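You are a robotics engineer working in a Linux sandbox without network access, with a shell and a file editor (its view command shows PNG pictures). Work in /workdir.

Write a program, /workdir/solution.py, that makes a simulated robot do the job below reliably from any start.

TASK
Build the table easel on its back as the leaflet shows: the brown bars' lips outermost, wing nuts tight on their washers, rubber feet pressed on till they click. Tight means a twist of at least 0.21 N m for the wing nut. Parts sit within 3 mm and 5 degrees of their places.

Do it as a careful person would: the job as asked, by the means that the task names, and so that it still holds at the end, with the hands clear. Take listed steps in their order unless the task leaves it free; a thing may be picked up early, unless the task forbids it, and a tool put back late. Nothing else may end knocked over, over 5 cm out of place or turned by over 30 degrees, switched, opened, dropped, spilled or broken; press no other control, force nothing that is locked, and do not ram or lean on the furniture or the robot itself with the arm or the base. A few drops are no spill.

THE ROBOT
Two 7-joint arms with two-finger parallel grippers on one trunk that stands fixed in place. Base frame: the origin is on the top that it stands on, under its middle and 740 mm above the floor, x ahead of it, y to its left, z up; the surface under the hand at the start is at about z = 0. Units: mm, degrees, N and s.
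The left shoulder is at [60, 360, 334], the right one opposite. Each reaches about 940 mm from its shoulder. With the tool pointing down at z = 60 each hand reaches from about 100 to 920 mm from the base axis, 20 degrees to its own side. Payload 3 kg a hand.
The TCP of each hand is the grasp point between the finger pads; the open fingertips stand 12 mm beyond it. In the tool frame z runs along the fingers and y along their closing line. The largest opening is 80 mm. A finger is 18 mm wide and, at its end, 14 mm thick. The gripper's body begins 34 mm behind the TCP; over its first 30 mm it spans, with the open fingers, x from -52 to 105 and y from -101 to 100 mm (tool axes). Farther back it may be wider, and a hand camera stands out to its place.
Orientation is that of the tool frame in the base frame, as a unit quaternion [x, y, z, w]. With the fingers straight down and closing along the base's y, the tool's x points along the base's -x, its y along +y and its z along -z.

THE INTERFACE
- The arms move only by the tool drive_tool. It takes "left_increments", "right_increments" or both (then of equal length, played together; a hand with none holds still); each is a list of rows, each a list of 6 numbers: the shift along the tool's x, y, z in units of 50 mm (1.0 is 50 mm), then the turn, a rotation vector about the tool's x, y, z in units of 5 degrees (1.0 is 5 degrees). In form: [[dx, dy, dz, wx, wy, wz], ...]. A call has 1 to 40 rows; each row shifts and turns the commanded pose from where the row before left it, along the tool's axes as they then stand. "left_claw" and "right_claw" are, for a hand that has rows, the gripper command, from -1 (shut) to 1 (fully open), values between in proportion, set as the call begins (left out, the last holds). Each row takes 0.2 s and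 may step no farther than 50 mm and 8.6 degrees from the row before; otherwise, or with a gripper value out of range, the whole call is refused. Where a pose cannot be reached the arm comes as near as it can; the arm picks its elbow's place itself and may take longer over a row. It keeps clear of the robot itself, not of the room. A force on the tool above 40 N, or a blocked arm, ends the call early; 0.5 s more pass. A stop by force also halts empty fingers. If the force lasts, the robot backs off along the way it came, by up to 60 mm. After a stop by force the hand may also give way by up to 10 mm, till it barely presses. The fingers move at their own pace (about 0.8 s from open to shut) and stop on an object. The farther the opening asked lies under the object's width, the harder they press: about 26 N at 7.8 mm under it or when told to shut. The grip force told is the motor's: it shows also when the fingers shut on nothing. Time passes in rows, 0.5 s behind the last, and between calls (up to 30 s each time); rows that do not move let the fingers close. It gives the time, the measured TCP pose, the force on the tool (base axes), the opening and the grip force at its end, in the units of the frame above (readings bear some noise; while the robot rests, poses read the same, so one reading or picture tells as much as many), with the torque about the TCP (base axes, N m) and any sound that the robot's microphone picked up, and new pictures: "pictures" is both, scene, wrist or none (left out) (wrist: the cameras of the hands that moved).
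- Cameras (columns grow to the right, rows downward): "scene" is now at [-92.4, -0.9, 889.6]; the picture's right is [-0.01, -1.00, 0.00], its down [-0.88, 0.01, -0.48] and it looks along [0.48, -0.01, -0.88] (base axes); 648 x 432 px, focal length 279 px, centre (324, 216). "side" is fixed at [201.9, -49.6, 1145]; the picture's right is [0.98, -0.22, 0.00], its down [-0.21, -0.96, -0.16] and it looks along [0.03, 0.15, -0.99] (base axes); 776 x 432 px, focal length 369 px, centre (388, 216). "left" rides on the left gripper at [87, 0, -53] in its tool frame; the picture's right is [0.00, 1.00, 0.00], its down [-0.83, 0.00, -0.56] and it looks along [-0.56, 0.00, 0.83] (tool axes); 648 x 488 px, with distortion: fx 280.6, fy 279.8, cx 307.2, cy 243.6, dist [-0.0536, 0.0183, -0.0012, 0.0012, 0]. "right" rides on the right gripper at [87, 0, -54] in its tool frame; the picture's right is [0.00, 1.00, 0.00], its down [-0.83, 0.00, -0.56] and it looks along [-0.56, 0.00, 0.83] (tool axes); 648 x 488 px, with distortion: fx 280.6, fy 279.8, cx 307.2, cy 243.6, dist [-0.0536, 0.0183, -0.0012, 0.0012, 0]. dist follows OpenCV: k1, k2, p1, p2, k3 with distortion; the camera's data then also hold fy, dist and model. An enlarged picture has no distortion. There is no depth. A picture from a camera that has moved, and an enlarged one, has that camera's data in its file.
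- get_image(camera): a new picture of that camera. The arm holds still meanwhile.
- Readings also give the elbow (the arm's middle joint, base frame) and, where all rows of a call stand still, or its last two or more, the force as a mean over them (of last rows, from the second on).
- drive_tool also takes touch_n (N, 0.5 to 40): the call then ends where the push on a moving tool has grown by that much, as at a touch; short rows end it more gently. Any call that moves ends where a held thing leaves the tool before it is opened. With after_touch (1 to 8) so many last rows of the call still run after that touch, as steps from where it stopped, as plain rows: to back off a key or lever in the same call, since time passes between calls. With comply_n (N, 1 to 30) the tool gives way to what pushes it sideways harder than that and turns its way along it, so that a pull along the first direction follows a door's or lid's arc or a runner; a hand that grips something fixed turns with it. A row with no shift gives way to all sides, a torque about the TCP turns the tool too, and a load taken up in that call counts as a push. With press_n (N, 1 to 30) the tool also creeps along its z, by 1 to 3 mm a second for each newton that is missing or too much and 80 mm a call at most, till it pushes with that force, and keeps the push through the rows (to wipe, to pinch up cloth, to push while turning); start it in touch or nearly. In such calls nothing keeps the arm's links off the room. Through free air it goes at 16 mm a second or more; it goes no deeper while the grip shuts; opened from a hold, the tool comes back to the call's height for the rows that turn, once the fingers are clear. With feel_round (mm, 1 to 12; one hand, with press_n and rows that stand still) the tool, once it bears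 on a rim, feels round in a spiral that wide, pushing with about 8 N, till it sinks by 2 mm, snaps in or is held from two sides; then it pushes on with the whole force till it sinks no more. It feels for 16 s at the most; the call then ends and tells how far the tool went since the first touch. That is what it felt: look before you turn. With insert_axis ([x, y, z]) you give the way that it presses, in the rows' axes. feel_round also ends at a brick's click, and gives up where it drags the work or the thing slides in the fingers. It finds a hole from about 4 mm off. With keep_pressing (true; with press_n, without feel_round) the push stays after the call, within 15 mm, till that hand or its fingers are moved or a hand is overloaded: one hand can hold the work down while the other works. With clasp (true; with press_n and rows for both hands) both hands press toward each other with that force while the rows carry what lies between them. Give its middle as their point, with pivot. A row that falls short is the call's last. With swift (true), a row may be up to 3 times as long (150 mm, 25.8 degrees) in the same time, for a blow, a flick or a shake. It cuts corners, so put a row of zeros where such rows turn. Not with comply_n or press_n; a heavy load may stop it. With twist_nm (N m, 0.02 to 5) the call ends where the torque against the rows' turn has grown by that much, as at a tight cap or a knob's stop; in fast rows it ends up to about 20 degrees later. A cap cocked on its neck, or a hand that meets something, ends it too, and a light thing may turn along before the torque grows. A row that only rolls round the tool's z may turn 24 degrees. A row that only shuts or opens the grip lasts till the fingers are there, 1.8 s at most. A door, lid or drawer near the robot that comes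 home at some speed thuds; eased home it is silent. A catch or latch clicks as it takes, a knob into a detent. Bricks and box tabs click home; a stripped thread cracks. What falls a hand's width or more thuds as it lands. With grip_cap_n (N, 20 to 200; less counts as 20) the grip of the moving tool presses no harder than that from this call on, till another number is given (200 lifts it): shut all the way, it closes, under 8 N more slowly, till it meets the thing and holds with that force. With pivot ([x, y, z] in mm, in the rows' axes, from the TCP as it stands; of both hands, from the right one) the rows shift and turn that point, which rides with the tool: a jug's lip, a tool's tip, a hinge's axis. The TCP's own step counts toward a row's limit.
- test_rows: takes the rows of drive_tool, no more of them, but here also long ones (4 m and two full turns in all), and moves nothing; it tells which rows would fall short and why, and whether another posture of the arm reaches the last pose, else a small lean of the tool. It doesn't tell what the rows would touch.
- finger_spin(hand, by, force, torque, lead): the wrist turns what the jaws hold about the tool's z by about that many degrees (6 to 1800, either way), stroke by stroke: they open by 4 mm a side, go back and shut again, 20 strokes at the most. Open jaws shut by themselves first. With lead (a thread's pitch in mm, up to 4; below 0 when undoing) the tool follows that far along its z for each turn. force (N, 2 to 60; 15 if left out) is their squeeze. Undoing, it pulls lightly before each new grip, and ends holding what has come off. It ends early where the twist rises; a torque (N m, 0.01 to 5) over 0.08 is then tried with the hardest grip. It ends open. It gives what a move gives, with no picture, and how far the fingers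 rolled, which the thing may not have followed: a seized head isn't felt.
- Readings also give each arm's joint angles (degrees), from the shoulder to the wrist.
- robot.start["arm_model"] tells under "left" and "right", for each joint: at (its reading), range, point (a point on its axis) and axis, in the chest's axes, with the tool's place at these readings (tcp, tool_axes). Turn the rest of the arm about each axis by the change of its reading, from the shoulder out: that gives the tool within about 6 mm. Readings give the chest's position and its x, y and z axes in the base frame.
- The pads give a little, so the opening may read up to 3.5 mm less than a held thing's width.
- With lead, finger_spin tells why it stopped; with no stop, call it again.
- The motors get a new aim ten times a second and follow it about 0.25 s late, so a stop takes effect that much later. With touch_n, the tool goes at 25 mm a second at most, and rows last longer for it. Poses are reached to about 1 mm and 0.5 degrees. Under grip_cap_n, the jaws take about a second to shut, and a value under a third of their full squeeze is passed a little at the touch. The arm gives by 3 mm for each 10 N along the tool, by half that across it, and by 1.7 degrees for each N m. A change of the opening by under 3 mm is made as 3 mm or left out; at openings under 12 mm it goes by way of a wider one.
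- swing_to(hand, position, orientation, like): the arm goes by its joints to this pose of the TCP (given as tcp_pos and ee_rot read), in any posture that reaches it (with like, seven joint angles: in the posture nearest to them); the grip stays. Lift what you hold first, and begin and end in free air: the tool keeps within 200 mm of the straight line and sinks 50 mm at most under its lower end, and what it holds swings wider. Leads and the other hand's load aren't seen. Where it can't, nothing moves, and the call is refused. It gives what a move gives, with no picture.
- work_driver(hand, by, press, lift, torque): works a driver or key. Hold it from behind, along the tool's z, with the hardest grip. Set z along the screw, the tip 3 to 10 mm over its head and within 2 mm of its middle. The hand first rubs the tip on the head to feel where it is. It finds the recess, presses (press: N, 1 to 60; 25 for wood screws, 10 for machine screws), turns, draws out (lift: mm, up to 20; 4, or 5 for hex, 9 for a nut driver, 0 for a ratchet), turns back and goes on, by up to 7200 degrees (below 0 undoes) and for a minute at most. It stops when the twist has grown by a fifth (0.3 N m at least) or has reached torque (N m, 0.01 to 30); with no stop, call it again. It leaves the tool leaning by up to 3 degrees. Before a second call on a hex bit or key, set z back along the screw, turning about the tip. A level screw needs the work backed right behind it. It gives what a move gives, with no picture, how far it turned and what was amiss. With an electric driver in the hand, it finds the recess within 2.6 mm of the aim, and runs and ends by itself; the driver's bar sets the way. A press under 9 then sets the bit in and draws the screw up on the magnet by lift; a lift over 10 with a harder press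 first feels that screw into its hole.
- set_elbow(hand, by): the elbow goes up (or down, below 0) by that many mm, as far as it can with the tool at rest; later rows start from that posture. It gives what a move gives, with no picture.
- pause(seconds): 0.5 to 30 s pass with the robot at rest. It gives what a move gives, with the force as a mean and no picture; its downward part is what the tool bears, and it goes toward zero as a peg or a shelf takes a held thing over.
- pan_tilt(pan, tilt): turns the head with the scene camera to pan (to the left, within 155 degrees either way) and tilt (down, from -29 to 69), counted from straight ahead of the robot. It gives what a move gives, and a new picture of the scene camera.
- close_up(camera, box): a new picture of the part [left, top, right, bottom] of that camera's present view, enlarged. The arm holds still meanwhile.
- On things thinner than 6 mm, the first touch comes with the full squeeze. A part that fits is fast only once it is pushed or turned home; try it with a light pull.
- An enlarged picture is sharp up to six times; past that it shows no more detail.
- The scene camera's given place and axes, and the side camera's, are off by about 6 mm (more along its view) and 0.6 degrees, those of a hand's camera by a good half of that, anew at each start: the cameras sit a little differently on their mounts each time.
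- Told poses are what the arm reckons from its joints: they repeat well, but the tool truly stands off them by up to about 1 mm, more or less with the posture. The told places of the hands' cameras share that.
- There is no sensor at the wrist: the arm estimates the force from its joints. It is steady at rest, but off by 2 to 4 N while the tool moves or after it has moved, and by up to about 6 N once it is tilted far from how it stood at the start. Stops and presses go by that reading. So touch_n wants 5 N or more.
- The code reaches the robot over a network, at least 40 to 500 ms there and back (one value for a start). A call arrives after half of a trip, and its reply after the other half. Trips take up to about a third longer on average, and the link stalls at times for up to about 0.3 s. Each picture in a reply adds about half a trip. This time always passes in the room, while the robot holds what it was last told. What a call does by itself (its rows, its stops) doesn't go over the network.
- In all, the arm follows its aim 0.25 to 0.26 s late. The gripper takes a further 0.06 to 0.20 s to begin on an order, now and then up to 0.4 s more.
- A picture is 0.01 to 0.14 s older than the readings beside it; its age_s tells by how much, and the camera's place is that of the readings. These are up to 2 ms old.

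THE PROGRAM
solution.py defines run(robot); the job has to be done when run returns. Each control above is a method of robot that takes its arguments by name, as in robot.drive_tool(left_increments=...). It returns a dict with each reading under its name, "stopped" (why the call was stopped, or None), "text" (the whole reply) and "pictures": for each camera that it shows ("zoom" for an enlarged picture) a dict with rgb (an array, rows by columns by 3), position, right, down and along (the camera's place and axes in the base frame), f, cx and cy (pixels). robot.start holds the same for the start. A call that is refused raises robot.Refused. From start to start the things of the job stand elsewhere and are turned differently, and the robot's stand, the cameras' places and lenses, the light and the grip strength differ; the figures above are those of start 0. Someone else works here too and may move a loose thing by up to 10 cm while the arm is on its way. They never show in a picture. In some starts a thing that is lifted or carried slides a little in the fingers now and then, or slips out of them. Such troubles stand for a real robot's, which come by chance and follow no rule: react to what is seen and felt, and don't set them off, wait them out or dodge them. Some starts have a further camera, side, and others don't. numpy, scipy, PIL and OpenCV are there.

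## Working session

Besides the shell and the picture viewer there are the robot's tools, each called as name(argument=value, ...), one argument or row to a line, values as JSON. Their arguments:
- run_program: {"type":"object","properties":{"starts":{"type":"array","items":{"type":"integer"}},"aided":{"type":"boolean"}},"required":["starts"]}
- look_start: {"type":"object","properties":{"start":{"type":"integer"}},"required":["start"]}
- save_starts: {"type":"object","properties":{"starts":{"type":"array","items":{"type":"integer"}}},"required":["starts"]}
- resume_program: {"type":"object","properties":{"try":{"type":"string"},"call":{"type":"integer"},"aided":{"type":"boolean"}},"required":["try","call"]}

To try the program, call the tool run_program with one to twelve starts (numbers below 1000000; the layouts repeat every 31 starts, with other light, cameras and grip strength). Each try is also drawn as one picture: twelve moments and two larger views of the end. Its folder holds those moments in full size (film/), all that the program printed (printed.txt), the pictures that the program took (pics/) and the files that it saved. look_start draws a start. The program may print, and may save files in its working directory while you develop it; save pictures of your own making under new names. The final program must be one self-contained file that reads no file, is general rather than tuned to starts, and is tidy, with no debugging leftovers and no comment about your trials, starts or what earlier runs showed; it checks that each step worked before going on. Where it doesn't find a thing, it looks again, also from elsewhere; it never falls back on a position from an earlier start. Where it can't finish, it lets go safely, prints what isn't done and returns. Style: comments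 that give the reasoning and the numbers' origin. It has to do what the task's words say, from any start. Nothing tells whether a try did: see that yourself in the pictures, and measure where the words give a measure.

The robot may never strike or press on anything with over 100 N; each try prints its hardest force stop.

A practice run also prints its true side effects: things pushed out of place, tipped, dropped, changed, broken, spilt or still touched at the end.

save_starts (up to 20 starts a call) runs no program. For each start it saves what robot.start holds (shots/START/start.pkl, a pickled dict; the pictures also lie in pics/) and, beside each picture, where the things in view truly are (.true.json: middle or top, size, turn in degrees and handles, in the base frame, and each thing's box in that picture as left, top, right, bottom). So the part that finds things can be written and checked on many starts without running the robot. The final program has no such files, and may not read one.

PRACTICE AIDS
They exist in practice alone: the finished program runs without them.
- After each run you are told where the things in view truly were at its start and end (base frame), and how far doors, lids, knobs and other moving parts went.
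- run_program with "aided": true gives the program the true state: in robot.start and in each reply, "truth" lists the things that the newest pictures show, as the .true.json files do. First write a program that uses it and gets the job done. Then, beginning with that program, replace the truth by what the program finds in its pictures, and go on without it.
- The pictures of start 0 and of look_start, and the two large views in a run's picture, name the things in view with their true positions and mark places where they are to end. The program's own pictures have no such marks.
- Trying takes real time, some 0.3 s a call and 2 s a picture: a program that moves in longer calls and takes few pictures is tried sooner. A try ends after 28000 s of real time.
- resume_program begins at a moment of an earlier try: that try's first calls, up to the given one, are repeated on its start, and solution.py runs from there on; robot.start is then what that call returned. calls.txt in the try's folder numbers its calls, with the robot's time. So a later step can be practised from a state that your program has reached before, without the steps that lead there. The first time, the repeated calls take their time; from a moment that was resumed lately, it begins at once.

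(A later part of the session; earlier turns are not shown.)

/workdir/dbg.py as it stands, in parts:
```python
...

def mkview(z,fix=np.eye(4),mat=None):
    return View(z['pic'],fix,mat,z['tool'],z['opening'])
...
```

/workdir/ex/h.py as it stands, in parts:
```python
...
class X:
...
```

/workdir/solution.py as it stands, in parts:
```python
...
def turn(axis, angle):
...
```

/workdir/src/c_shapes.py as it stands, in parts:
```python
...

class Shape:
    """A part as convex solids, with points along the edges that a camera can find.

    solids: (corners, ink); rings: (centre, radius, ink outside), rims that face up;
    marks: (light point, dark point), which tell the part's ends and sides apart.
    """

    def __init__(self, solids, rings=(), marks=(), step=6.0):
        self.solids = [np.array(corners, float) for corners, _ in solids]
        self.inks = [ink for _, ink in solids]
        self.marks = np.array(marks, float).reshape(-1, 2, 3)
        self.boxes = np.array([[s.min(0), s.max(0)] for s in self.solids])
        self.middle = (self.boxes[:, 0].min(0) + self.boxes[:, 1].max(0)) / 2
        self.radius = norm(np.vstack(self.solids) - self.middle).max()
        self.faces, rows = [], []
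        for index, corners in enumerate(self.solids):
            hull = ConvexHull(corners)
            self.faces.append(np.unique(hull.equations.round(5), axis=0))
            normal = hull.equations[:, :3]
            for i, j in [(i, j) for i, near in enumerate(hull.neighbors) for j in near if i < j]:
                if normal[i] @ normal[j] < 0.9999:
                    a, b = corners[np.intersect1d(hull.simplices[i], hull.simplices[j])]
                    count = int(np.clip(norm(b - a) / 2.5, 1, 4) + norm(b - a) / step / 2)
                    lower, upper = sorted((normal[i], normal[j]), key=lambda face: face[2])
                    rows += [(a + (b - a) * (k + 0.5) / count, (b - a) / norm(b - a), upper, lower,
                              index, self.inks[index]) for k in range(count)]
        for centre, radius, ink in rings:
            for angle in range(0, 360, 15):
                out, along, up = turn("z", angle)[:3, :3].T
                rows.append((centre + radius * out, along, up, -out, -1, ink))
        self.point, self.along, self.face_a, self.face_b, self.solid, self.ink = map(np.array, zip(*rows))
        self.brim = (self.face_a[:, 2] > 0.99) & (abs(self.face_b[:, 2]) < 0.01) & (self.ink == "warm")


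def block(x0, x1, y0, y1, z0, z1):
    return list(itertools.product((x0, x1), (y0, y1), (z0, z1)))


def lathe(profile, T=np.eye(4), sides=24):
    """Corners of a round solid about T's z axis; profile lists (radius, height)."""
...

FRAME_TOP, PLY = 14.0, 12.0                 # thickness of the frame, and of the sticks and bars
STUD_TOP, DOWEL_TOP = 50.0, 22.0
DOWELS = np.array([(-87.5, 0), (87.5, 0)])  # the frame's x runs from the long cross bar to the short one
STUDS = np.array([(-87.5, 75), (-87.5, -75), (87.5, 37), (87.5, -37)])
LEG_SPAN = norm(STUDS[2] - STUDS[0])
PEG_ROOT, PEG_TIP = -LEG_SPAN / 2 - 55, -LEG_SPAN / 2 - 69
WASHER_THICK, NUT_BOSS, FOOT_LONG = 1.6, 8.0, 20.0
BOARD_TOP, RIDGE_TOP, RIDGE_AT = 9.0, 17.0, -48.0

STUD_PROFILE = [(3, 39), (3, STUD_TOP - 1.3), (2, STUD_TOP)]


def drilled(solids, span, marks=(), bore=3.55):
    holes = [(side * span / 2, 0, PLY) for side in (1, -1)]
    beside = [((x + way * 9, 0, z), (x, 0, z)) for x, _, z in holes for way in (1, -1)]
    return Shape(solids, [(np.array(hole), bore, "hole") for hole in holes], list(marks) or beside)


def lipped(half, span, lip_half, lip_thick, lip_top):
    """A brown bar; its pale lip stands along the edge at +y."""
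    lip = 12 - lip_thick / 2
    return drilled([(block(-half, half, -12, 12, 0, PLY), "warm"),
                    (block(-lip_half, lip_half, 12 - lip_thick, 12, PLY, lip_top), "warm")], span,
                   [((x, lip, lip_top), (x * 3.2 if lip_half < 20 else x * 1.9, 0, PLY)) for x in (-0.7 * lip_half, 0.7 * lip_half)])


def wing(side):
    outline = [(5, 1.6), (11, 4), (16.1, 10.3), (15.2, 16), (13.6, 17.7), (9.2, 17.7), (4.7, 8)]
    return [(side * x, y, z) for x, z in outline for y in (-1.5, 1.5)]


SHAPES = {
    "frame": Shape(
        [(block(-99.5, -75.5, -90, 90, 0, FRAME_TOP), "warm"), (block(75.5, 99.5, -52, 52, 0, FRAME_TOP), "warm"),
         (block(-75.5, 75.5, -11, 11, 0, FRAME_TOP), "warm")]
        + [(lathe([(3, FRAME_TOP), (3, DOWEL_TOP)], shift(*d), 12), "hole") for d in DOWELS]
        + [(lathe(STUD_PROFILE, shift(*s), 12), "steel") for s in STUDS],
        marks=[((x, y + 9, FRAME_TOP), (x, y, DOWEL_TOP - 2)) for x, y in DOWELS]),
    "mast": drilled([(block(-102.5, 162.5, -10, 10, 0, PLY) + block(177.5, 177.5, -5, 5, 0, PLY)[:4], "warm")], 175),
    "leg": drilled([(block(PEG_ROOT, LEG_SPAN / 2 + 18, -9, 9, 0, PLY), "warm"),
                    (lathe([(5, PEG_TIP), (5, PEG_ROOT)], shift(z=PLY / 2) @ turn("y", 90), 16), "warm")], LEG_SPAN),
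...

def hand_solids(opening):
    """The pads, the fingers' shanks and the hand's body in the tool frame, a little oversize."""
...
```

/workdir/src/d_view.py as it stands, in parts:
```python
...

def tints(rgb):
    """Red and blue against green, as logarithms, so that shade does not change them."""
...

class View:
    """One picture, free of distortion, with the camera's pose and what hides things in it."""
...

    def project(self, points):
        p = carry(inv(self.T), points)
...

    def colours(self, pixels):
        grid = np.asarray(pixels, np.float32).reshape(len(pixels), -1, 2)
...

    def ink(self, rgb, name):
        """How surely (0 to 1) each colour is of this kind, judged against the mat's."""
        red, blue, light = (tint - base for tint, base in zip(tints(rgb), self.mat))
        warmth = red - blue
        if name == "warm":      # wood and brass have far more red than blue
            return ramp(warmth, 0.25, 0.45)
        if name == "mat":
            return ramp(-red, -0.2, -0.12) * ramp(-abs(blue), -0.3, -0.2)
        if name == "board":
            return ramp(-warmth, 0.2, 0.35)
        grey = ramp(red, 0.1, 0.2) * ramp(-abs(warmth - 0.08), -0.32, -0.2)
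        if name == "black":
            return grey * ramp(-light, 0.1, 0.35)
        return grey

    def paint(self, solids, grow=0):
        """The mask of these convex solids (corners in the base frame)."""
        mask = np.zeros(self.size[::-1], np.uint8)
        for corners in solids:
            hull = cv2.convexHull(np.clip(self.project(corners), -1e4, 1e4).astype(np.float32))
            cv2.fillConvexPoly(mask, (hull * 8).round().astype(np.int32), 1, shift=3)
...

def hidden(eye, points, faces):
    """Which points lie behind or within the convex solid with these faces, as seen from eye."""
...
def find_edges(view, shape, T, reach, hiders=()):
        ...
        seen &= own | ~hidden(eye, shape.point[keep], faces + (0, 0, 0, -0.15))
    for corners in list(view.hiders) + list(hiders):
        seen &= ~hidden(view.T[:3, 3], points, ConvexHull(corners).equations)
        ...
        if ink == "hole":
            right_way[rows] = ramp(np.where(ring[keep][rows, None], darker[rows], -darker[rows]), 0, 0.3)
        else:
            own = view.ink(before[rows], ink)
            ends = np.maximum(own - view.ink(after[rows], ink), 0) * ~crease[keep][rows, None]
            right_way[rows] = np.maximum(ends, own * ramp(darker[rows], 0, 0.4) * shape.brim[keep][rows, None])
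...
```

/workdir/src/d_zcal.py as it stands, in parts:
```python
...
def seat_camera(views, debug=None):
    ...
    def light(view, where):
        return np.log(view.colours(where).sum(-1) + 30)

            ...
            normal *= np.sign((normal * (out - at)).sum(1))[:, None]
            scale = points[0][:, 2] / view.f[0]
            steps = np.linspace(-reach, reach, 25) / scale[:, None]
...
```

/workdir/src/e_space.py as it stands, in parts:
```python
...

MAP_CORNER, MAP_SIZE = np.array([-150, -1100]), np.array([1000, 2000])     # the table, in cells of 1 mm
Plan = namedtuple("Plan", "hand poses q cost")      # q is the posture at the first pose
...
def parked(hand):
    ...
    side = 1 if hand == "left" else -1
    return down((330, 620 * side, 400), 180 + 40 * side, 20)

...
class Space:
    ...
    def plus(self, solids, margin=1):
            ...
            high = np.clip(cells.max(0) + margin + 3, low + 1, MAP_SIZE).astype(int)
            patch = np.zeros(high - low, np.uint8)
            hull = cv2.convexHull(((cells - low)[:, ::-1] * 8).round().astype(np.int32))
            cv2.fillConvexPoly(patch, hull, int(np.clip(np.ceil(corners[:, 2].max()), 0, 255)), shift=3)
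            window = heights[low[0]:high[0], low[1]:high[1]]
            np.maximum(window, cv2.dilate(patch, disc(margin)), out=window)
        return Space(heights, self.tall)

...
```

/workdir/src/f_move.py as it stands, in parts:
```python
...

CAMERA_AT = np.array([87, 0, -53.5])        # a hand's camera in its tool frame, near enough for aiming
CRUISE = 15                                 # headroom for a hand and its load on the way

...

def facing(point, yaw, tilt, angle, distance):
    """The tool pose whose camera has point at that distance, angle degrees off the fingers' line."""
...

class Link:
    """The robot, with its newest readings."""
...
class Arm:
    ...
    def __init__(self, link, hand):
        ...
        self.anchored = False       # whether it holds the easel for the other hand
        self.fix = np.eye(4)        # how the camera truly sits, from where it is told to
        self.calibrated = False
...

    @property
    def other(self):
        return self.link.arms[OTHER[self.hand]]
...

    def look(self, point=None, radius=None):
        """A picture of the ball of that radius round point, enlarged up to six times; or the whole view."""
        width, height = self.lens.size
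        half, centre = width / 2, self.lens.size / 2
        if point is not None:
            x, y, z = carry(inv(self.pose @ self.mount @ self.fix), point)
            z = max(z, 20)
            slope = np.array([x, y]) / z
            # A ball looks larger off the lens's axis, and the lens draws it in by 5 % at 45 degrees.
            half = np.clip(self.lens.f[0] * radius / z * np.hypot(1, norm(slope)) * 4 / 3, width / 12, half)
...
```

View /workdir/pics/a.png

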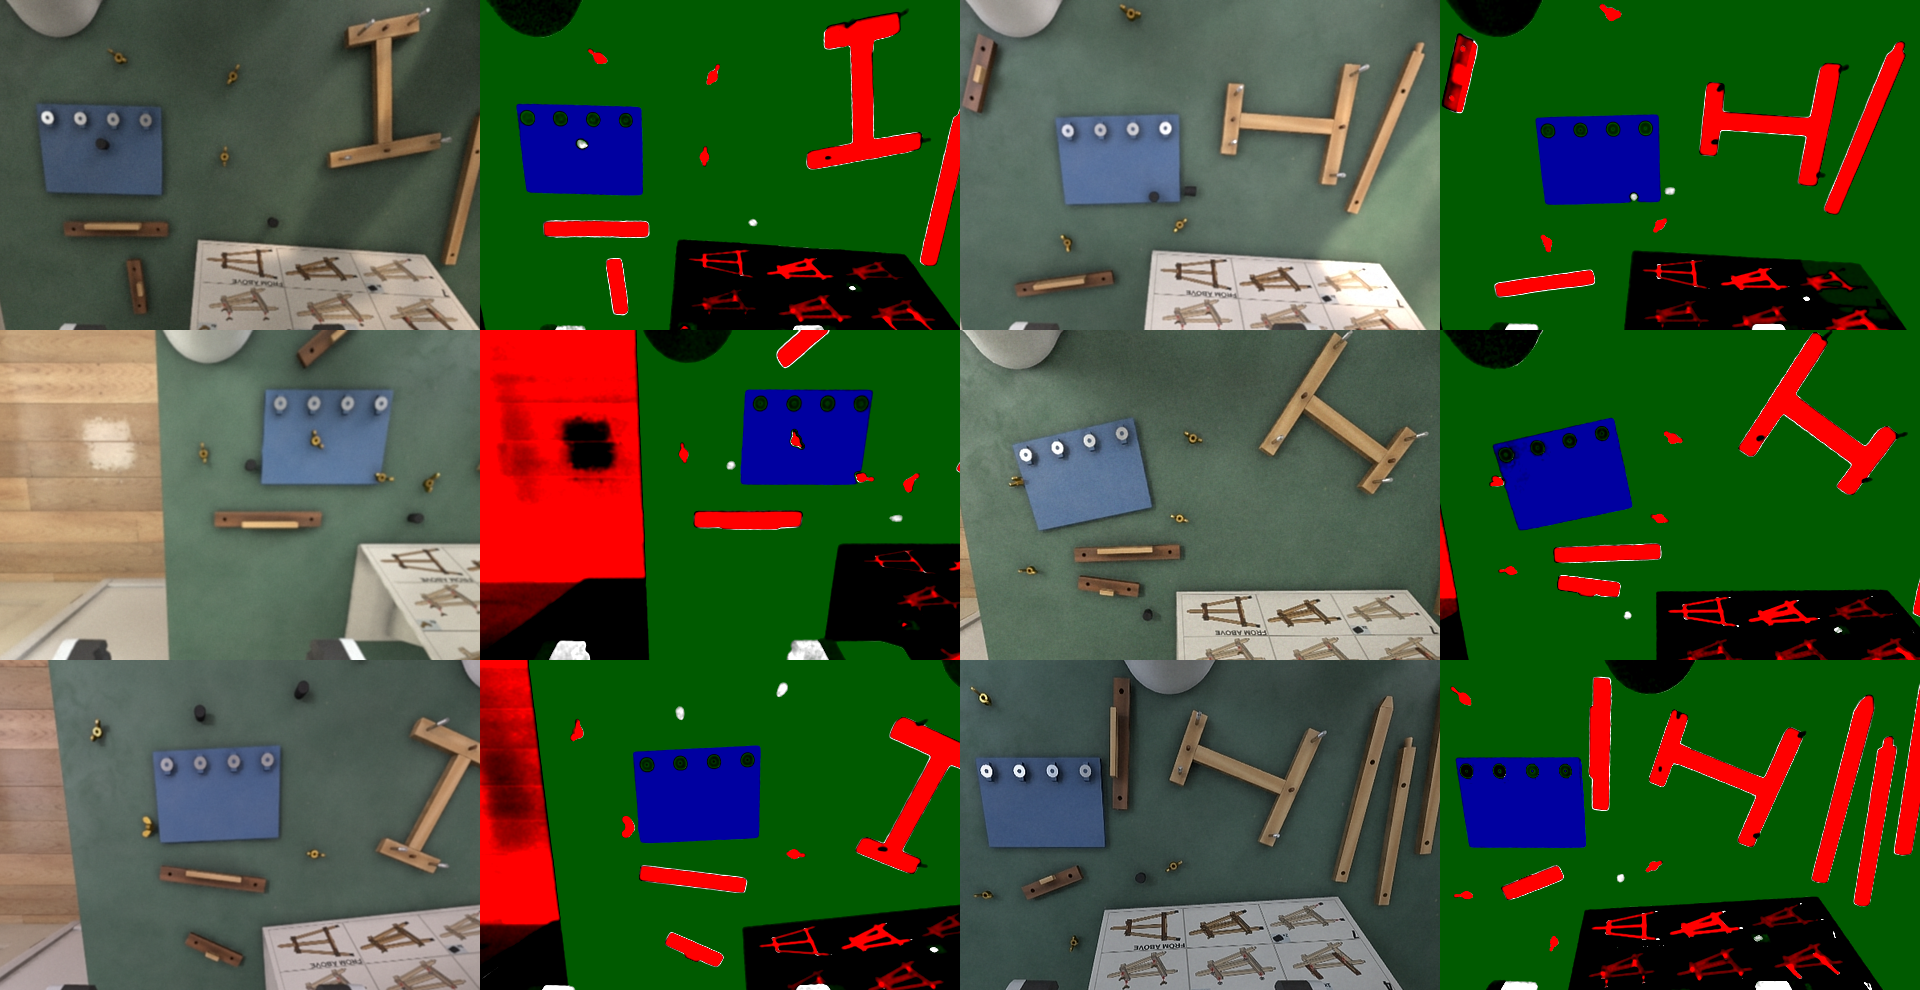

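```bash
cd /workdir; rm src/d_zcal.py; python - <<'E'
s=open('src/c_shapes.py').read()
a=s.index('class Shape:'); b=s.index('def block(')
s=s[:a]+'''class Shape:
    """A part as convex solids, with points along the edges that a camera can find.

    solids: (corners, ink); rings: (pose, radius, ink within), rims that face along the pose's z.
    """

    def __init__(self, solids, rings=()):
        self.solids = [np.array(corners, float) for corners, _ in solids]
        self.colour = solids[0][1]
        self.corners = np.vstack(self.solids)
        self.middle = (self.corners.min(0) + self.corners.max(0)) / 2
        self.radius = norm(self.corners - self.middle).max()
        self.faces, rows = [], []
        for index, corners in enumerate(self.solids):
            hull = ConvexHull(corners)
            self.faces.append(np.unique(hull.equations.round(5), axis=0))
            normal = hull.equations[:, :3]
            for i, j in [(i, j) for i, near in enumerate(hull.neighbors) for j in near if i < j]:
                if normal[i] @ normal[j] < 0.9999:
                    a, b = corners[np.intersect1d(hull.simplices[i], hull.simplices[j])]
                    count = int(min(norm(b - a) / 2, 5) + norm(b - a) / 12 + 0.6)
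                    lower, upper = sorted((normal[i], normal[j]), key=lambda face: face[2])
                    rows += [(a + (b - a) * (k + 0.5) / count, (b - a) / norm(b - a), upper, lower,
                              index, solids[index][1]) for k in range(count)]
        for (T, radius, ink), angle in itertools.product(rings, range(0, 360, 15)):
            out, along, up = (T @ turn("z", angle))[:3, :3].T
            rows.append((T[:3, 3] + radius * out, along, up, -out, -1, ink))
        self.point, self.along, self.face_a, self.face_b, self.solid, self.ink = map(np.array, zip(*rows))
        self.brim = (self.face_a[:, 2] > 0.99) & (abs(self.face_b[:, 2]) < 0.01) & (self.ink == "warm")

    def at(self, T):
        return [carry(T, solid) for solid in self.solids]

    def resting(self, T=np.eye(4)):
        """The pose in which the part, turned by T, rests on z = 0 with its middle over the origin."""
        return shift(*-carry(T, self.middle)[:2], -carry(T, self.corners)[:, 2].min()) @ T


'''+s[b:]
a=s.index('FRAME_TOP, PLY'); b=s.index('def hand_solids')
s=s[:a]+'''FRAME_TOP, PLY = 14.0, 12.0                 # thickness of the frame, and of the sticks and bars
STUD_TOP, DOWEL_TOP = 50.0, 22.0
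BAR_TOP = FRAME_TOP + 2 * PLY
DOWELS = np.array([(-87.5, 0), (87.5, 0)])  # the frame's x runs from the long cross bar to the short one
STUDS = np.array([(-87.5, 75), (-87.5, -75), (87.5, 37), (87.5, -37)])
LEG_SPAN = norm(STUDS[2] - STUDS[0])
PEG_ROOT, PEG_TIP = -LEG_SPAN / 2 - 55, -LEG_SPAN / 2 - 69
WASHER_THICK, NUT_BOSS, FOOT_LONG = 1.6, 8.0, 20.0
BOARD_TOP, PERCH_TOP = 9.0, 17.0
PERCHES = np.array([(x, -48, PERCH_TOP) for x in (-78, -26, 26, 78)])       # where the washers lie on the board
STUD_PROFILE = [(3, 39), (3, STUD_TOP - 1.3), (2, STUD_TOP)]


def drilled(solids, span):
    return Shape(solids, [(shift(side * span / 2, 0, PLY), 3.55, "hole") for side in (1, -1)])


def lipped(half, span, lip_half, lip_top):
    """A brown bar; its pale lip stands along the edge at +y."""
    return drilled([(block(-half, half, -12, 12, 0, PLY), "warm"),
                    (block(-lip_half, lip_half, 4, 12, PLY, lip_top), "pale")], span)


def wing(side):
    outline = [(5, 1.6), (11, 4), (16.1, 10.3), (15.2, 16), (13.6, 17.7), (9.2, 17.7), (4.7, 8)]
    return [(side * x, y, z) for x, z in outline for y in (-1.5, 1.5)]


SHAPES = {
    "frame": Shape(
        [(block(-99.5, -75.5, -90, 90, 0, FRAME_TOP), "warm"), (block(75.5, 99.5, -52, 52, 0, FRAME_TOP), "warm"),
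         (block(-75.5, 75.5, -11, 11, 0, FRAME_TOP), "warm")]
        + [(lathe([(3, FRAME_TOP), (3, DOWEL_TOP)], shift(*d), 12), "hole") for d in DOWELS]
        + [(lathe(STUD_PROFILE, shift(*s), 12), "steel") for s in STUDS]),
    "mast": drilled([(block(-102.5, 162.5, -10, 10, 0, PLY) + block(177.5, 177.5, -5, 5, 0, PLY)[:4], "warm")], 175),
    "leg": drilled([(block(PEG_ROOT, LEG_SPAN / 2 + 18, -9, 9, 0, PLY), "warm"),
                    (lathe([(5, PEG_TIP), (5, PEG_ROOT)], shift(z=PLY / 2) @ turn("y", 90), 16), "warm")], LEG_SPAN),
    "ledge": lipped(92, 150, 45, 32),
    "bar": lipped(54, 74, 12, 24),
    # A washer's flank mirrors what it lies on, so only its top face shows.
    "washer": Shape([(lathe([(9, WASHER_THICK - 0.05), (9, WASHER_THICK)]), "steel")], [(shift(z=WASHER_THICK), 3.3, "rim")]),
    "nut": Shape([(lathe([(6.9, 0), (5.6, NUT_BOSS)]), "warm"), (wing(1), "warm"), (wing(-1), "warm")],
                 [(shift(z=NUT_BOSS), 3.15, "rim")]),
    "foot": Shape([(lathe([(8, 0), (9, FOOT_LONG - 2), (7.7, FOOT_LONG)]), "black")]),     # its mouth is at z = 0
    "board": Shape([(block(-100, 100, -70, 70, 0, BOARD_TOP), "board")]),
    "stud": Shape([(lathe(STUD_PROFILE, sides=16), "steel")], [(shift(z=STUD_TOP), 2, "rim")]),
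}
WOOD = ("frame", "mast", "leg", "ledge", "bar")
# The ways in which a loose part can lie, the plain one first.
RESTS = {kind: [SHAPES[kind].resting(T) for T in turns] for kind, turns in {
    **dict.fromkeys(WOOD + ("board",), [np.eye(4)]),
    "nut": [np.eye(4), turn("x", 114), turn("y", 47)],
    "foot": [np.eye(4), turn("y", 87), turn("y", 180)]}.items()}
RESTS["washer"] = [np.eye(4)]
TENT = np.array(block(0, 193, -210, 210, 0, 0)[::2] + [(96.5, y, 265) for y in (-210, 210)])    # a leaflet, stood up


'''+s[b:]
open('src/c_shapes.py','w').write(s)

s=open('src/d_view.py').read()
a=s.index('class View:'); b=s.index('    def project(')
s=s[:a]+'''MOUNT = shift(86.65, 0, -53) @ turn("y", -34.18) @ turn("z", 90)       # where a hand's camera is told to sit


class View:
    """An enlarged picture from a hand's camera, with the camera's pose and the hand that hides part of it."""

    def __init__(self, picture, tcp, opening, mount, mat):
        self.rgb = picture["rgb"][..., :3].astype(np.float32)
        self.size = np.array(self.rgb.shape[1::-1])
        # The camera's data count from a pixel's corner, OpenCV from its middle.
        self.f, self.centre = picture["f"], np.array([picture["cx"], picture["cy"]]) - 0.5
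        # The camera's axes are given in more digits than the tool's; its place strays from the tool's by 1 mm.
        self.tool = shift(*tcp)
        axes = np.c_[picture["right"], picture["down"], picture["along"]]
        self.tool[:3, :3] = Rotation.from_matrix(axes @ MOUNT[:3, :3].T).as_matrix()
        self.T, self.opening, self.mat = self.tool @ mount, opening, mat
        self.hand = [carry(self.tool, solid) for solid in hand_solids(opening)]
        self.inked = lru_cache(None)(lambda name: self.ink(cv2.GaussianBlur(self.rgb, (0, 0), 0.8), name))

'''+s[b:]
a=s.index('    def colours('); b=s.index('def hidden(')
s=s[:a]+'''    def ink(self, rgb, name):
        """How surely (0 to 1) each colour is of this kind, judged against the mat's."""
        red, blue, light = (tint - base for tint, base in zip(tints(rgb), self.mat))
        warmth = red - blue
        if name == "warm":      # wood and brass have far more red than blue
            return ramp(warmth, 0.25, 0.45)
        if name == "mat":
            return ramp(-red, -0.2, -0.1) * ramp(-abs(blue), -0.25, -0.15)
        if name == "board":
            return ramp(-warmth, 0.2, 0.35)
        if name == "black":
            return ramp(red, 0.06, 0.16) * ramp(-abs(warmth - 0.05), -0.32, -0.2) * ramp(-light, 0.1, 0.35)
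        return ramp(red, 0.02, 0.12) * ramp(-abs(warmth), -0.32, -0.2) * ramp(light, -0.1, 0.15)

    def paint(self, solids, grow=0):
        """The mask of these convex solids (corners in the base frame)."""
        return stencil(self.size[::-1], [self.project(corners)[:, ::-1] for corners in solids], grow)


'''+s[b:]
s=s.replace('''def tints(rgb):''','''def stencil(shape, outlines, grow=0):
    """A mask with the hull of each set of (row, column) points filled in."""
    mask = np.zeros(shape, np.uint8)
    for points in outlines:
        hull = cv2.convexHull((np.clip(points[:, ::-1], -1e4, 1e4) * 8).round().astype(np.int32))
        cv2.fillConvexPoly(mask, hull, 1, shift=3)
    return cv2.dilate(mask, disc(grow)) if grow else mask


def sample(image, pixels):
    grid = np.asarray(pixels, np.float32).reshape(len(pixels), -1, 2)
    found = cv2.remap(np.asarray(image, np.float32), grid, None, cv2.INTER_LINEAR, borderMode=cv2.BORDER_REPLICATE)
    return found.reshape(np.shape(pixels)[:-1] + image.shape[2:])


def tints(rgb):''')
s=s.replace("view.colours(","sample(view.rgb, ").replace("view.f[0]","view.f").replace("list(view.hiders)","view.hand")
s=s.replace('''            right_way[rows] = ramp(np.where(ring[keep][rows, None], darker[rows], -darker[rows]), 0, 0.3)
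''','''            right_way[rows] = ramp(np.where(ring[keep][rows, None], darker[rows], -darker[rows]), 0, 0.3)
        elif ink == "pale":
            right_way[rows] = view.ink(before[rows], "warm") * np.maximum(ramp(darker[rows], 0, 0.3), 1 - view.ink(after[rows], "warm"))
''')
s+='''

# Straight edges of the pad at +y that its camera sees, as (one end, other end, way out of the pad), with
# y counted from the gripping face: two borders with the finger's white shell, and the pad's two ends.
PAD_EDGES = np.array([[(8.6, 9.65, 9), (9, 9.5, -4), (0, 1, 0)], [(7, 8.1, -5.7), (-7, 8.1, -5.7), (0, 1, 0)],
                      [(7.9, 2, 10.67), (7.9, 6.5, 10.67), (0, 0, 1)], [(-8.8, 2, -5.17), (-8.8, 6, -5.25), (0, 0, -1)]])


def seat_camera(views):
    """How a hand's camera truly sits, from pictures of its own pads; and the share of their edges found."""
    def edges(view):
        lines = PAD_EDGES + np.outer((1, 1, 0), (0, view.opening / 2, 0))
        a, b, out = np.concatenate([lines, lines * (1, -1, 1)]).repeat(8, 0).transpose(1, 0, 2)
        points = a + (b - a) * np.resize(np.linspace(0, 1, 8), len(a))[:, None]
        return [carry(inv(MOUNT), p) for p in (points, points + 0.01 * (b - a), points + out)]

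    def pixels(view, points):
        return points[..., :2] / points[..., 2:] * view.f + view.centre

    # First the shift that has dark within the edges and light beyond them.
    ticks = np.arange(-9, 9.1, 0.75)
    trials = np.array(list(itertools.product(ticks, ticks, 2 * ticks)))
    points, _, out = (p[::2] - trials[:, None] for p in edges(views[0]))
    light = np.log(views[0].rgb.sum(-1) + 30)
    step = sample(light, pixels(views[0], out)) - sample(light, pixels(views[0], 2 * points - out))
    change = np.r_[trials[np.minimum(step, 0.6).mean(1).argmax()], 0, 0, 0]
    for reach in (2, 1.2, 0.8):
        finds, weights = [], []
        for view in views:
            points = edges(view)
            at, along, out = (pixels(view, carry(inv(twist(change)), p)) for p in points)
            normal = (along - at)[:, ::-1] * (1, -1) / norm(along - at)[:, None]
            normal *= np.sign((normal * (out - at)).sum(1))[:, None]
            scale = points[0][:, 2:] / view.f
            steps = np.linspace(-reach, reach, 25) / scale
            profile = sample(view.rgb, at[:, None] + steps[..., None] * normal[:, None]).sum(-1)
            rise = ndimage.gaussian_filter1d(profile, 1.2, order=1, mode="nearest")
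            peak = np.maximum(rise - 0.6 * rise.max(1, keepdims=True), 1e-9)
            found = at + ((peak * steps).sum(1) / peak.sum(1))[:, None] * normal
            finds.append((view, points[0], found, normal * scale))
            weights.append(ramp(rise.max(1) * 12 / reach, 20, 60) * view.inside(at, 5))

        def misses(v):
            return np.array([((pixels(view, carry(inv(twist(v)), points)) - found) * normal).sum(1)
                             for view, points, found, normal in finds])

        # The camera may be off by several mm but only 0.25 degrees; an edge point is sure to 0.25 mm.
        change = least_squares(lambda v: np.r_[(misses(v) * weights).ravel() / 0.25, v / (9, 9, 9, 0.25, 0.25, 0.25)],
                               change, loss="soft_l1").x
    return MOUNT @ twist(change), float(np.mean((abs(misses(change)) < 0.25) & (np.array(weights) > 0.3)))


def slide(image, inside, beside):
    """Where the mask inside best covers the image's ink while the mask beside stays off it: score, cell."""
    kernel = inside / max(inside.sum(), 1) - beside / max(beside.sum(), 1)
    scores = cv2.matchTemplate(image.astype(np.float32), kernel.astype(np.float32), cv2.TM_CCORR)
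    return scores.max(), np.array(np.unravel_index(scores.argmax(), scores.shape))


def spot(view, solids, ink, poses, reach):
    """Slide the outline of these solids, in each pose, up to reach mm over the table. Gives (score, pose)."""
    corners = np.vstack(solids)
    level = carry(poses[0], corners)[:, 2].mean()
    shadows = np.array([view.ground(view.project(carry(T, corners)), level)[:, :2] for T in poses])
    low, high = shadows.min((0, 1)), shadows.max((0, 1))
    cell = max((high - low).max() / 80, reach / 100)
    size, spare = ((high - low) / cell).astype(int) + 10, int(reach / cell)
    grid = np.dstack([*np.indices(size + 2 * spare) - 5 - spare, np.zeros(size + 2 * spare)]) * cell + (*low, level)
    pixels = view.project(grid)
    width = max(1, round(np.median(norm(pixels[1:] - pixels[:-1]))))
    image = sample(cv2.blur(view.inked(ink), (min(width, 15),) * 2), pixels)
    image[~view.inside(pixels) | (sample(view.paint(view.hand), pixels) > 0)] = 0.4
    found = []
    for T, shadow in zip(poses, shadows):
        inside = stencil(size, np.split((shadow - low) / cell + 5, np.cumsum([len(s) for s in solids])[:-1]))
        score, at = slide(image, inside, cv2.dilate(inside, disc(3)) - inside)
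        found.append((score, shift(*(at - spare) * cell) @ T))
    return found


Sighting = namedtuple("Sighting", "score kind T")


def identify(view, kinds, point, reach, extras=()):
    """The part that best explains the picture near point (on what it rests on), over all the ways to lie.

    extras: solids that sit on the frame, in its own axes. The score is 1 for a flawless match.
    """
    best = Sighting(0, None, None)
    for kind in kinds:
        shape, riders = SHAPES[kind], list(extras) * (kind == "frame")
        for rest in RESTS[kind]:
            round_ = kind in ("washer", "foot") and lean(rest) % 180 < 1
            yaws = np.arange(0, 360, 360 if round_ else 3 if shape.radius > 40 else 10)
            found = spot(view, shape.solids + riders, shape.colour, [flat(*point, yaw) @ rest for yaw in yaws], reach)
            scores = np.array([score for score, _ in found])
            # Many parts have nearly the same outline end for end; their edges and holes decide.
            for index in {scores.argmax(), (scores - (abs(wrap(yaws - yaws[scores.argmax()])) < 150)).argmax()}:
                outline, T = found[index]
                if outline > max(0.35, 2 * best.score - 1):
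                    size = min(shape.radius / 8, 5)
                    give = ON_TABLE * (1, 1, 1, 1, 1, not round_)
                    T, support = fit(view, shape, T, give, (size, size * 0.6, size * 0.4, 0.7), [carry(T, s) for s in riders])
                    note("   try", kind, round(lean(rest)), "%.2f %.2f" % (outline, support), level=2)  #DBG
                    best = max(best, Sighting((outline + support) / 2, kind, T), key=lambda s: s.score)
    return best


def clues(view, known):
    """Blobs of a part's colour on the mat or the board, other than these solids: (ink, mask), largest first."""
    free = 1 - view.paint(view.hand, 4) | view.paint(known, 3) * 0
    masked = view.paint(known, 3) | view.paint(view.hand, 4)
    ground = np.maximum(view.inked("mat"), view.inked("board"))
    found = []
    for ink in ("board", "warm", "black", "steel"):
        mask = cv2.morphologyEx((view.inked(ink) > 0.5) * (1 - masked), cv2.MORPH_OPEN, disc(1))
        labels, _ = ndimage.label(mask, np.ones((3, 3)))
        for index in np.flatnonzero(np.bincount(labels.ravel())[1:] >= 14) + 1:
            blob = (labels == index).astype(np.uint8)
            around = (cv2.dilate(blob, disc(5)) > cv2.dilate(blob, disc(2))) & (masked == 0)
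            if around.any() and ground[around].mean() > 0.55:
                found.append((ink, blob))
    return sorted(found, key=lambda clue: -int(clue[1].sum()))
'''
s=s.replace("    free = 1 - view.paint(view.hand, 4) | view.paint(known, 3) * 0\n","")
open('src/d_view.py','w').write(s)

s=open('src/f_move.py').read()
s=s.replace('''CAMERA_AT = np.array([87, 0, -53.5])        # a hand's camera in its tool frame, near enough for aiming
''','')
a=s.index('def facing('); b=s.index('class Link:')
s=s[:a]+s[b:]
a=s.index('        self.fix = np.eye(4)'); b=s.index('    @property\n    def other')
s=s[:a]+'''        self.lens = link.reading["pictures"][hand]
        self.mount = MOUNT          # where its camera sits
        self.mat = None             # the mat's colour in that camera

'''+s[b:]
a=s.index('    def look(')
s=s[:a]+'''    def look(self, point=None, radius=None):
        """A picture of the ball of that radius round point, enlarged up to six times; or the whole view."""
        size = np.array(self.lens["rgb"].shape[1::-1])
        half, centre = size[0] / 2, size / 2
        if point is not None:
            x, y, z = carry(inv(self.pose @ self.mount), point)
            z = max(z, 20)
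            slope = np.array([x, y]) / z
            # A ball looks larger off the lens's axis, and the lens draws it in by 4 % at 45 degrees.
            half = np.clip(self.lens["f"] * radius / z * np.hypot(1, norm(slope)) * 4 / 3, size[0] / 12, half)
            centre = (self.lens["cx"], self.lens["cy"]) + self.lens["f"] * slope * (1 - 0.04 * min(slope @ slope, 1.5))
        half = half * size / size[0]
        centre = np.clip(centre, half, size - half)
        reply = self.link.call("close_up", camera=self.hand, box=[int(v) for v in np.r_[centre - half, centre + half].round()])
        return View(reply["pictures"]["zoom"], self.read("tcp_pos"), self.opening, self.mount, self.mat)

    def calibrate(self):
        """Find how the camera sits, from the pads open and nearly shut. Tells whether they were seen well."""
        views = []
        for opening in (80, 24):
            self.go(rest=4, opening=opening)
            views.append(self.look(carry(self.pose, (0, 0, 3)), 45))
        mount, share = seat_camera(views)
        note("calibrate", self.hand, untwist(inv(MOUNT) @ mount), share)  #DBG
        if share > 0.7:
            self.mount = mount
        return share > 0.7
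'''
open('src/f_move.py','w').write(s)

s=open('src/e_space.py').read()
s=s.replace('''            patch = np.zeros(high - low, np.uint8)
            hull = cv2.convexHull(((cells - low)[:, ::-1] * 8).round().astype(np.int32))
            cv2.fillConvexPoly(patch, hull, int(np.clip(np.ceil(corners[:, 2].max()), 0, 255)), shift=3)
            window = heights[low[0]:high[0], low[1]:high[1]]
            np.maximum(window, cv2.dilate(patch, disc(margin)), out=window)
''','''            top = np.uint8(np.clip(np.ceil(corners[:, 2].max()), 0, 255))
            window = heights[low[0]:high[0], low[1]:high[1]]
            np.maximum(window, stencil(window.shape, [cells - low], margin) * top, out=window)
''').replace("(330, 620 * side, 400)","(330, 590 * side, 400)").replace("np.array([-150, -1100]), np.array([1000, 2000])","np.array([-150, -1100]), np.array([1000, 2200])")
open('src/e_space.py','w').write(s)
E
cat > src/g_bench.py <<'E'


# ---------------------------------------------------------------- what lies where

# Each hand surveys from 400 mm up, over the leaflets, at these y. Tilted by 27 degrees, its camera
# sees the table from the robot's plinths to the wall.
STATIONS = {"left": (560, 330, 100), "right": (-130, -360, -590, -800)}
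SURE = 0.6          # a sighting with this score is believed


def station(y, x=380):
    return down((x, y, 400), 180, 27)


def chart(views, known):
    """The lasting obstacles, and the mask of the table, from where the mat is seen or not seen."""
    cell = 4
    grid = np.dstack([*np.indices(MAP_SIZE // cell), np.zeros(MAP_SIZE // cell)]) * cell + (*MAP_CORNER + cell / 2, 0)
    mat = np.zeros(grid.shape[:2], np.uint8)
    for view in views:
        pixels = view.project(grid)
        green = cv2.erode(view.inked("mat") * (1 - view.paint(view.hand, 4)), disc(1))
        mat |= (sample(green, pixels) > 0.5) & view.inside(pixels)
    labels, _ = ndimage.label(cv2.morphologyEx(mat, cv2.MORPH_OPEN, disc(4)))
    wide = np.isin(labels, 1 + np.flatnonzero(np.bincount(labels.ravel())[1:] > 1500))
    table = stencil(mat.shape, [np.argwhere(wide)])
    far, left = grid[table > 0].max(0)[:2]
    tall = [np.array([(-1, 0, 0, far - 15)]), np.array([(0, -1, 0, left)])]     # the walls, with their switches

    def cells(solids):
        return [(corners[:, :2] - MAP_CORNER) / cell - 0.5 for corners in solids]

    # A leaflet is a rectangle without mat that has mat before it and beside it.
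    covered, size = 1 - mat, np.array([120, 150])
    origin = shift(*MAP_CORNER + (35 * cell, 75 * cell))
    for _ in range(3):
        found = []
        for yaw in range(-30, 31, 2):
            T = origin @ turn("z", yaw)
            inside = stencil(size, cells([carry(T, TENT)]))
            beside = stencil(size, cells([carry(T, block(-14, 90, -224, 224, 0, 0))])) > inside
            score, at = slide(np.pad(covered, ((0, 0), (0, 75)), constant_values=1), inside, beside)
            found.append((score, shift(*at * cell) @ T))
        score, T = max(found, key=lambda find: find[0])
        note("tent", round(score, 2), T[:2, 3], heading(T[:, 0]))  #DBG
        if score < 0.6:
            break
        tall.append(ConvexHull(carry(T, TENT)).equations)
        covered[stencil(mat.shape, cells([carry(T, TENT)]), 3) > 0] = 0
    # Whatever else hides the mat is taken to be about as high as it is wide.
    clutter = covered & cv2.erode(table, disc(2)) & ~stencil(mat.shape, cells(known), 4)
    heights = np.zeros(mat.shape, np.uint8)
    for radius, height in ((0, 22), (4, 60), (7, 150), (21, 255)):
        heights[cv2.dilate(cv2.erode(clutter, disc(radius)), disc(1.4 * radius + 1)) > 0] = height
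    return Space(heights.repeat(cell, 0).repeat(cell, 1), tall), table.repeat(cell, 0).repeat(cell, 1)


class Part:
    def __init__(self, kind, T):
        self.kind, self.shape, self.T = kind, SHAPES[kind], T

    @property
    def middle(self):
        return carry(self.T, self.shape.middle)

    @property
    def solids(self):
        if self.kind == "board":
            return self.shape.at(self.T) + [carry(self.T, block(x - 5, x + 5, y - 13, y + 13, 0, z)) for x, y, z in PERCHES]
        return self.shape.at(self.T)


class Bench:
    """What is known of the table: the lasting obstacles, the loose parts and what is built on the frame."""

    def __init__(self, link):
        self.arms = link.arms
        self.parts = []
        self.built = {}             # step: Part, with its pose in the frame's axes
        self.table = None
        # Till the first survey, anything ahead may be as tall as a leaflet.
        self.room = Space().plus([np.array(block(350, 850, -1100, 1100, 0, 255))])

    def of_kind(self, kind):
        return [part for part in self.parts if part.kind == kind]

    @property
    def riders(self):
        """The solids on the frame, in its axes, with the shafts of its studs."""
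        return [solid for part in self.built.values() for solid in part.solids]

    def solids(self, without=()):
        return [solid for part in self.parts if part not in without
                for solid in part.solids + [carry(part.T, rider) for rider in self.riders if part.kind == "frame"]]

    def space(self, *without):
        return self.room.plus(self.solids(without))

    def support(self, view, pixel):
        """The point under a thing seen at this pixel: on the board, or else on the mat."""
        for board in self.of_kind("board"):
            point = view.ground(pixel, BOARD_TOP + 8) - (0, 0, 8)
            if (abs(carry(inv(board.T), point)[:2]) < (100, 70)).all():
                return point
        return view.ground(pixel, 8) - (0, 0, 8)

    def scan(self, arm, within=260):
        """Take in the whole view, and look closely at each unknown blob within that far to the side."""
        view, tried = arm.look(), []
        if arm.mat is None:
            arm.mat = view.mat = mat_colour(view.rgb)
            if arm.mat is None:
                return None
        for _ in range(40):
            known = [part for part in self.parts if part.kind != "board"]
            for ink, blob in clues(view, self.solids(self.of_kind("board"))):
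                outline = view.ground(np.argwhere(blob)[:, ::-1], 10)
                centre, radius = cv2.minEnclosingCircle(outline[:, :2].astype(np.float32))
                kinds = [kind for kind in RESTS if SHAPES[kind].colour == ink
                         and 0.5 * SHAPES[kind].radius < radius < (2.2 if kind in WOOD else 1.9) * SHAPES[kind].radius
                         and not (kind in ("frame", "board") and self.of_kind(kind))]
                if kinds and abs(centre[1] - view.T[1, 3]) < within and all(norm(np.subtract(centre, c)) > 3 for c in tried):
                    break
            else:
                break
            tried.append(centre)
            point = self.support(view, view.project((*centre, 10))) if radius < 35 else np.array([*centre, 0])
            if ink == "steel" and point[2] > 0:
                point = view.ground(view.project((*centre, 10)), PERCH_TOP + WASHER_THICK) - (0, 0, WASHER_THICK)
            close = arm.look(point + (0, 0, 8), radius + 15)
            reach = 8 + radius / 2
            tag(close, "clue", ink=ink, kinds=kinds, point=point, reach=reach)  #DBG
            seen = identify(close, kinds, point, reach, self.riders)
            note("clue", ink, point, round(radius), seen.kind, round(seen.score, 2))  #DBG
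            if seen.score > SURE:
                self.parts.append(Part(seen.kind, seen.T))
        return view

    def survey(self):
        """Look over the whole table afresh."""
        space, views = self.space(), []
        self.parts = []
        for arm in self.arms.values():
            arm.go(at_least(arm.aim, 400))
        for hand, arm in self.arms.items():
            for y in STATIONS[hand]:
                arm.travel(space, space.plan(hand, [station(y)]))
                if arm.mount is MOUNT:
                    arm.calibrate()
                view = self.scan(arm)
                if view is not None:
                    views.append(view)
                    tag(view, "station")  #DBG
                    ahead = view.project([(x, y - 130, 0) for x in range(200, 500, 20)])
                    if hand == "right" and sample(view.inked("mat"), ahead[None]).max() < 0.5:
                        break       # the table ends before the next station
        self.room, self.table = chart(views, self.solids())
E
cat > ex/log.py <<'E'

import pickle,time,traceback
np.set_printoptions(precision=2,suppress=True,linewidth=200)
LOG=open('log.txt','w'); VIEWS=[]; STATE=dict(n=0,t=0,truth=[],level=1)
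def note(*a,level=1):
    if level<=STATE['level']: print('%d %.0f'%(STATE['n'],STATE['t']),*a,file=LOG,flush=True)
def tag(view,name,**k):
    VIEWS.append(dict(name=name,n=view.n,tool=view.tool,T=view.T,opening=view.opening,mat=view.mat,f=view.f,centre=view.centre,**k))
_init=View.__init__
def _new(self,*a): _init(self,*a); self.n=STATE['n']
View.__init__=_new
class Spy:
    def __init__(s,r): s.r=r; s.start=r.start; s.Refused=r.Refused; s.f=open('spy.txt','w'); STATE['truth']+=r.start.get('truth',[])
    def __getattr__(s,name):
        def f(**k):
            short={a:('%dx'%len(b) if 'increments' in a else np.round(b,2).tolist() if isinstance(b,(list,float)) else b) for a,b in k.items()}
            try: r=getattr(s.r,name)(**k)
            except s.r.Refused as e:
                STATE['n']+=1; print(STATE['n'],name,short,'REFUSED',e,file=s.f,flush=True); raise
            STATE['n']+=1; STATE['t']=r.get('t',STATE['t']); STATE['truth']+=r.get('truth',[])
            h=[h for h in HANDS if any(h in str(x) for x in list(k)+[k.get('hand'),k.get('camera')])]
            extra=[l for l in r['text'].split('\n') if not l.startswith(('left_','right_','t:','chest','head pan'))]
            print(STATE['n'],'%.1f'%STATE['t'],name,short,*['| %s p%s F%s M%s o%s q%s'%(x[0],r.get(x+'_tcp_pos'),r.get(x+'_force'),r.get(x+'_wrist_torque'),r.get(x+'_opening'),np.round(r.get(x+'_joint angles',[])).astype(int).tolist()) for x in h],' / '.join(extra)[:400] if name!='close_up' else '',file=s.f,flush=True)
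            return r
        return f
_run=globals().get('run')
def run(robot):
    t=time.process_time()
    try: (globals().get('main') or _run)(Spy(robot))
    except Exception: note(traceback.format_exc())
    note('END cpu %.0f'%(time.process_time()-t))
    pickle.dump(dict(views=VIEWS,truth=STATE['truth'],extra=STATE.get('extra')),open('views.pkl','wb')); print('\n'*3000)
E
cat > ex/sv.py <<'E'

def main(robot):
    link=Link(robot); b=Bench(link); b.survey()
    STATE['extra']=dict(parts=[(p.kind,p.T) for p in b.parts],heights=b.room.heights[::4,::4],tall=b.room.tall)
    for p in b.parts: note(p.kind,p.middle,round(heading(p.T[:,0])),round(lean(p.T)))
    arm=link.arms['right']
    for i in range(3):
        arm.go(shift(20,-30,0)@arm.aim); note('aim',untwist(inv(arm.aim)@arm.pose))
        for j in range(3): link.call('pause',seconds=.5); note('   ',untwist(inv(arm.aim)@arm.pose))
E
cat > build.py <<'E'
import sys,glob
parts=[f for f in sorted(glob.glob('src/*.py'))]
extra=[a for a in sys.argv[1:] if not a.startswith('-')]
text=''.join(open(f).read() for f in parts+extra)
if not extra: text=''.join(l for l in text.splitlines(True) if not l.rstrip().endswith('#DBG'))
open('solution.py','w').write(text)
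E
python - <<'E'
s=open('/workdir/dbg.py').read()
a=s.index('def mkview')
s=s[:a]+'''
LEVEL=1
def note(*a,level=1):
    if level<=LEVEL: print(*a)
def tag(*a,**k): pass
def view_of(d,folder):
    v=View.__new__(View); v.rgb=cv2.imread('%s/pics/%03d_zoom.png'%(folder,d['n']))[...,::-1].astype(np.float32); v.size=np.array(v.rgb.shape[1::-1])
    for k in ('tool','T','opening','mat','f','centre'): setattr(v,k,d[k])
    v.hand=[carry(v.tool,s) for s in hand_solids(v.opening)]; v.inked=lru_cache(None)(lambda name: v.ink(cv2.GaussianBlur(v.rgb,(0,0),0.8),name)); v.d=d
    return v
def load(run,s):
    folder='runs/%03d_start%d'%(run,s); c=pickle.load(open(folder+'/views.pkl','rb')); c['folder']=folder; return c
def old_views(s):
    c=pickle.load(open(f'runs/023_start{s}/cap.pkl','rb')); FX=pickle.load(open('seat023.pkl','rb')); out=[]
    for d in c['survey']:
        T=d['told']; pic=dict(rgb=d['rgb'],f=d['f'][0],cx=d['centre'][0]+.5,cy=d['centre'][1]+.5,right=T[:3,0],down=T[:3,1],along=T[:3,2])
        v=View(pic,d['tool'][:3,3],d['opening'],MOUNT@FX[s,d['hand']],None); v.who=d['hand']; out.append(v)
    for v in out: v.mat=mat_colour([u for u in out if u.who==v.who][-1].rgb)
    return out
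'''
open('/workdir/dbg.py','w').write(s)
E
cat > t.py <<'E'
exec(open('dbg.py').read())
class FakeArm:
    def __init__(s,v): s.v=v; s.mat=v.mat
    def look(s,*a): return s.v
class L: arms={}
import sys
for s in (0,5):
    vs=old_views(s); b=Bench(L); t=time.time()
    for v in vs: b.scan(FakeArm(v))
    print(time.time()-t); t=time.time()
    room,table=chart(vs,b.solids()); b.room=room; print(time.time()-t,room.tall[:2])
    cv2.imwrite(f'pics/m{s}.png',np.uint8(np.sqrt(b.space().heights[::-2,::-2]/255.)*215+40*table[::-2,::-2]))
E
python t.py && python mont.py pics/a.png 1 1100 pics/m0.png pics/m5.png
```

```text
clue warm [411.31 477.86   0.  ] 141 mast 0.92
clue warm [368.95 343.6    0.  ] 134 leg 0.86
clue warm [352.66 414.77   0.  ] 133 mast 0.91
clue warm [384.23 685.42   0.  ] 74 None 0
clue warm [236.17 669.65   0.  ] 15 nut 0.51
clue black [301.5  608.96   0.  ] 13 foot 0.68
clue steel [255.25 605.71   0.  ] 5 None 0
clue warm [206.23 156.37   0.  ] 122 frame 0.83
clue warm [352.19 414.82   0.  ] 133 mast 0.85
clue steel [ 238.16 -148.05    0.  ] 10 None 0
clue black [184.65 -62.43   0.  ] 10 foot 0.83
clue warm [378.22 -19.8    0.  ] 15 nut 0.74
clue warm [ 205.99 -364.47    0.  ] 16 nut 0.7
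clue warm [ 514.09 -339.41    0.  ] 16 nut 0.73
clue board [ 290.46 -219.77    0.  ] 119 board 0.92
clue warm [ 414.93 -196.6     0.  ] 93 ledge 0.86
clue warm [ 481.65 -210.19    0.  ] 56 bar 0.91
clue steel [ 242.15 -245.17   17.  ] 11 None 0
clue steel [ 242.02 -193.36   17.  ] 11 washer 0.54
clue steel [ 242.05 -297.34   17.  ] 10 None 0
clue steel [ 241.97 -141.37   17.  ] 11 washer 0.63
clue black [  99.69 -179.3    -0.  ] 11 foot 0.79
clue warm [ 450.99 -317.27    0.  ] 14 nut 0.66
clue steel [ 241.81 -298.42   17.  ] 11 None 0
clue steel [ 241.9  -246.41   17.  ] 10 None 0
clue steel [ 241.85 -193.98   17.  ] 10 washer 0.68
10.451459646224976
tent 0.98 [482.  76.] 0.0
tent 0.75 [430. 932.] 0.0
tent 0.59 [210. 872.] 0.0
0.5338735580444336 [array([[ -1.,   0.,   0., 709.]]), array([[   0.,   -1.,    0., 1098.]])]
clue warm [307.2  403.78   0.  ] 135 leg 0.82
clue warm [340.67 508.5    0.  ] 143 mast 0.87
clue warm [236.3  619.74   0.  ] 16 nut 0.45
clue black [302.38 558.91   0.  ] 13 foot 0.63
clue steel [289.64 558.9    0.  ] 11 None 0
clue steel [251.16 566.01   0.  ] 7 None 0
clue steel [302.82 636.62   0.  ] 5 None 0
clue warm [255.67  72.02   0.  ] 125 frame 0.89
clue warm [268.97 224.68   0.  ] 134 leg 0.84
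clue steel [288.41 559.7    0.  ] 12 None 0
clue steel [251.5  567.91   0.  ] 6 None 0
clue steel [ 260.63 -139.66    0.  ] 10 None 0
clue black [360.88 -93.24   0.  ] 11 foot 0.78
clue warm [ 421.38 -110.64    0.  ] 14 nut 0.67
clue black [ 372.35 -159.43    0.  ] 10 foot 0.73
clue warm [ 185.14 -426.55    0.  ] 56 bar 0.87
clue board [ 314.56 -211.8     0.  ] 119 board 0.9
clue warm [ 535.91 -322.38    0.  ] 92 ledge 0.91
clue warm [  99.34 -183.38    0.  ] 16 nut 0.74
clue steel [ 266.41 -237.81   17.  ] 11 None 0
clue steel [ 268.25 -289.81   17.  ] 11 None 0
clue steel [ 265.52 -186.19   17.  ] 11 None 0
clue steel [ 263.9  -134.03   17.  ] 11 washer 0.52
clue warm [ 455.24 -310.3     0.  ] 14 nut 0.62
clue steel [ 263.11 -133.67   17.  ] 11 None 0
clue steel [ 264.58 -185.73   17.  ] 10 washer 0.65
clue steel [ 267.39 -290.22   17.  ] 10 washer 0.53
clue steel [ 265.99 -237.81   17.  ] 10 washer 0.65
6.627182483673096
tent 0.97 [482.  56.] -4.0
tent 0.84 [430. 880.] 0.0
tent 0.6 [206. 820.] 0.0
0.22949719429016113 [array([[ -1.,   0.,   0., 713.]]), array([[   0.,   -1.,    0., 1098.]])]
```

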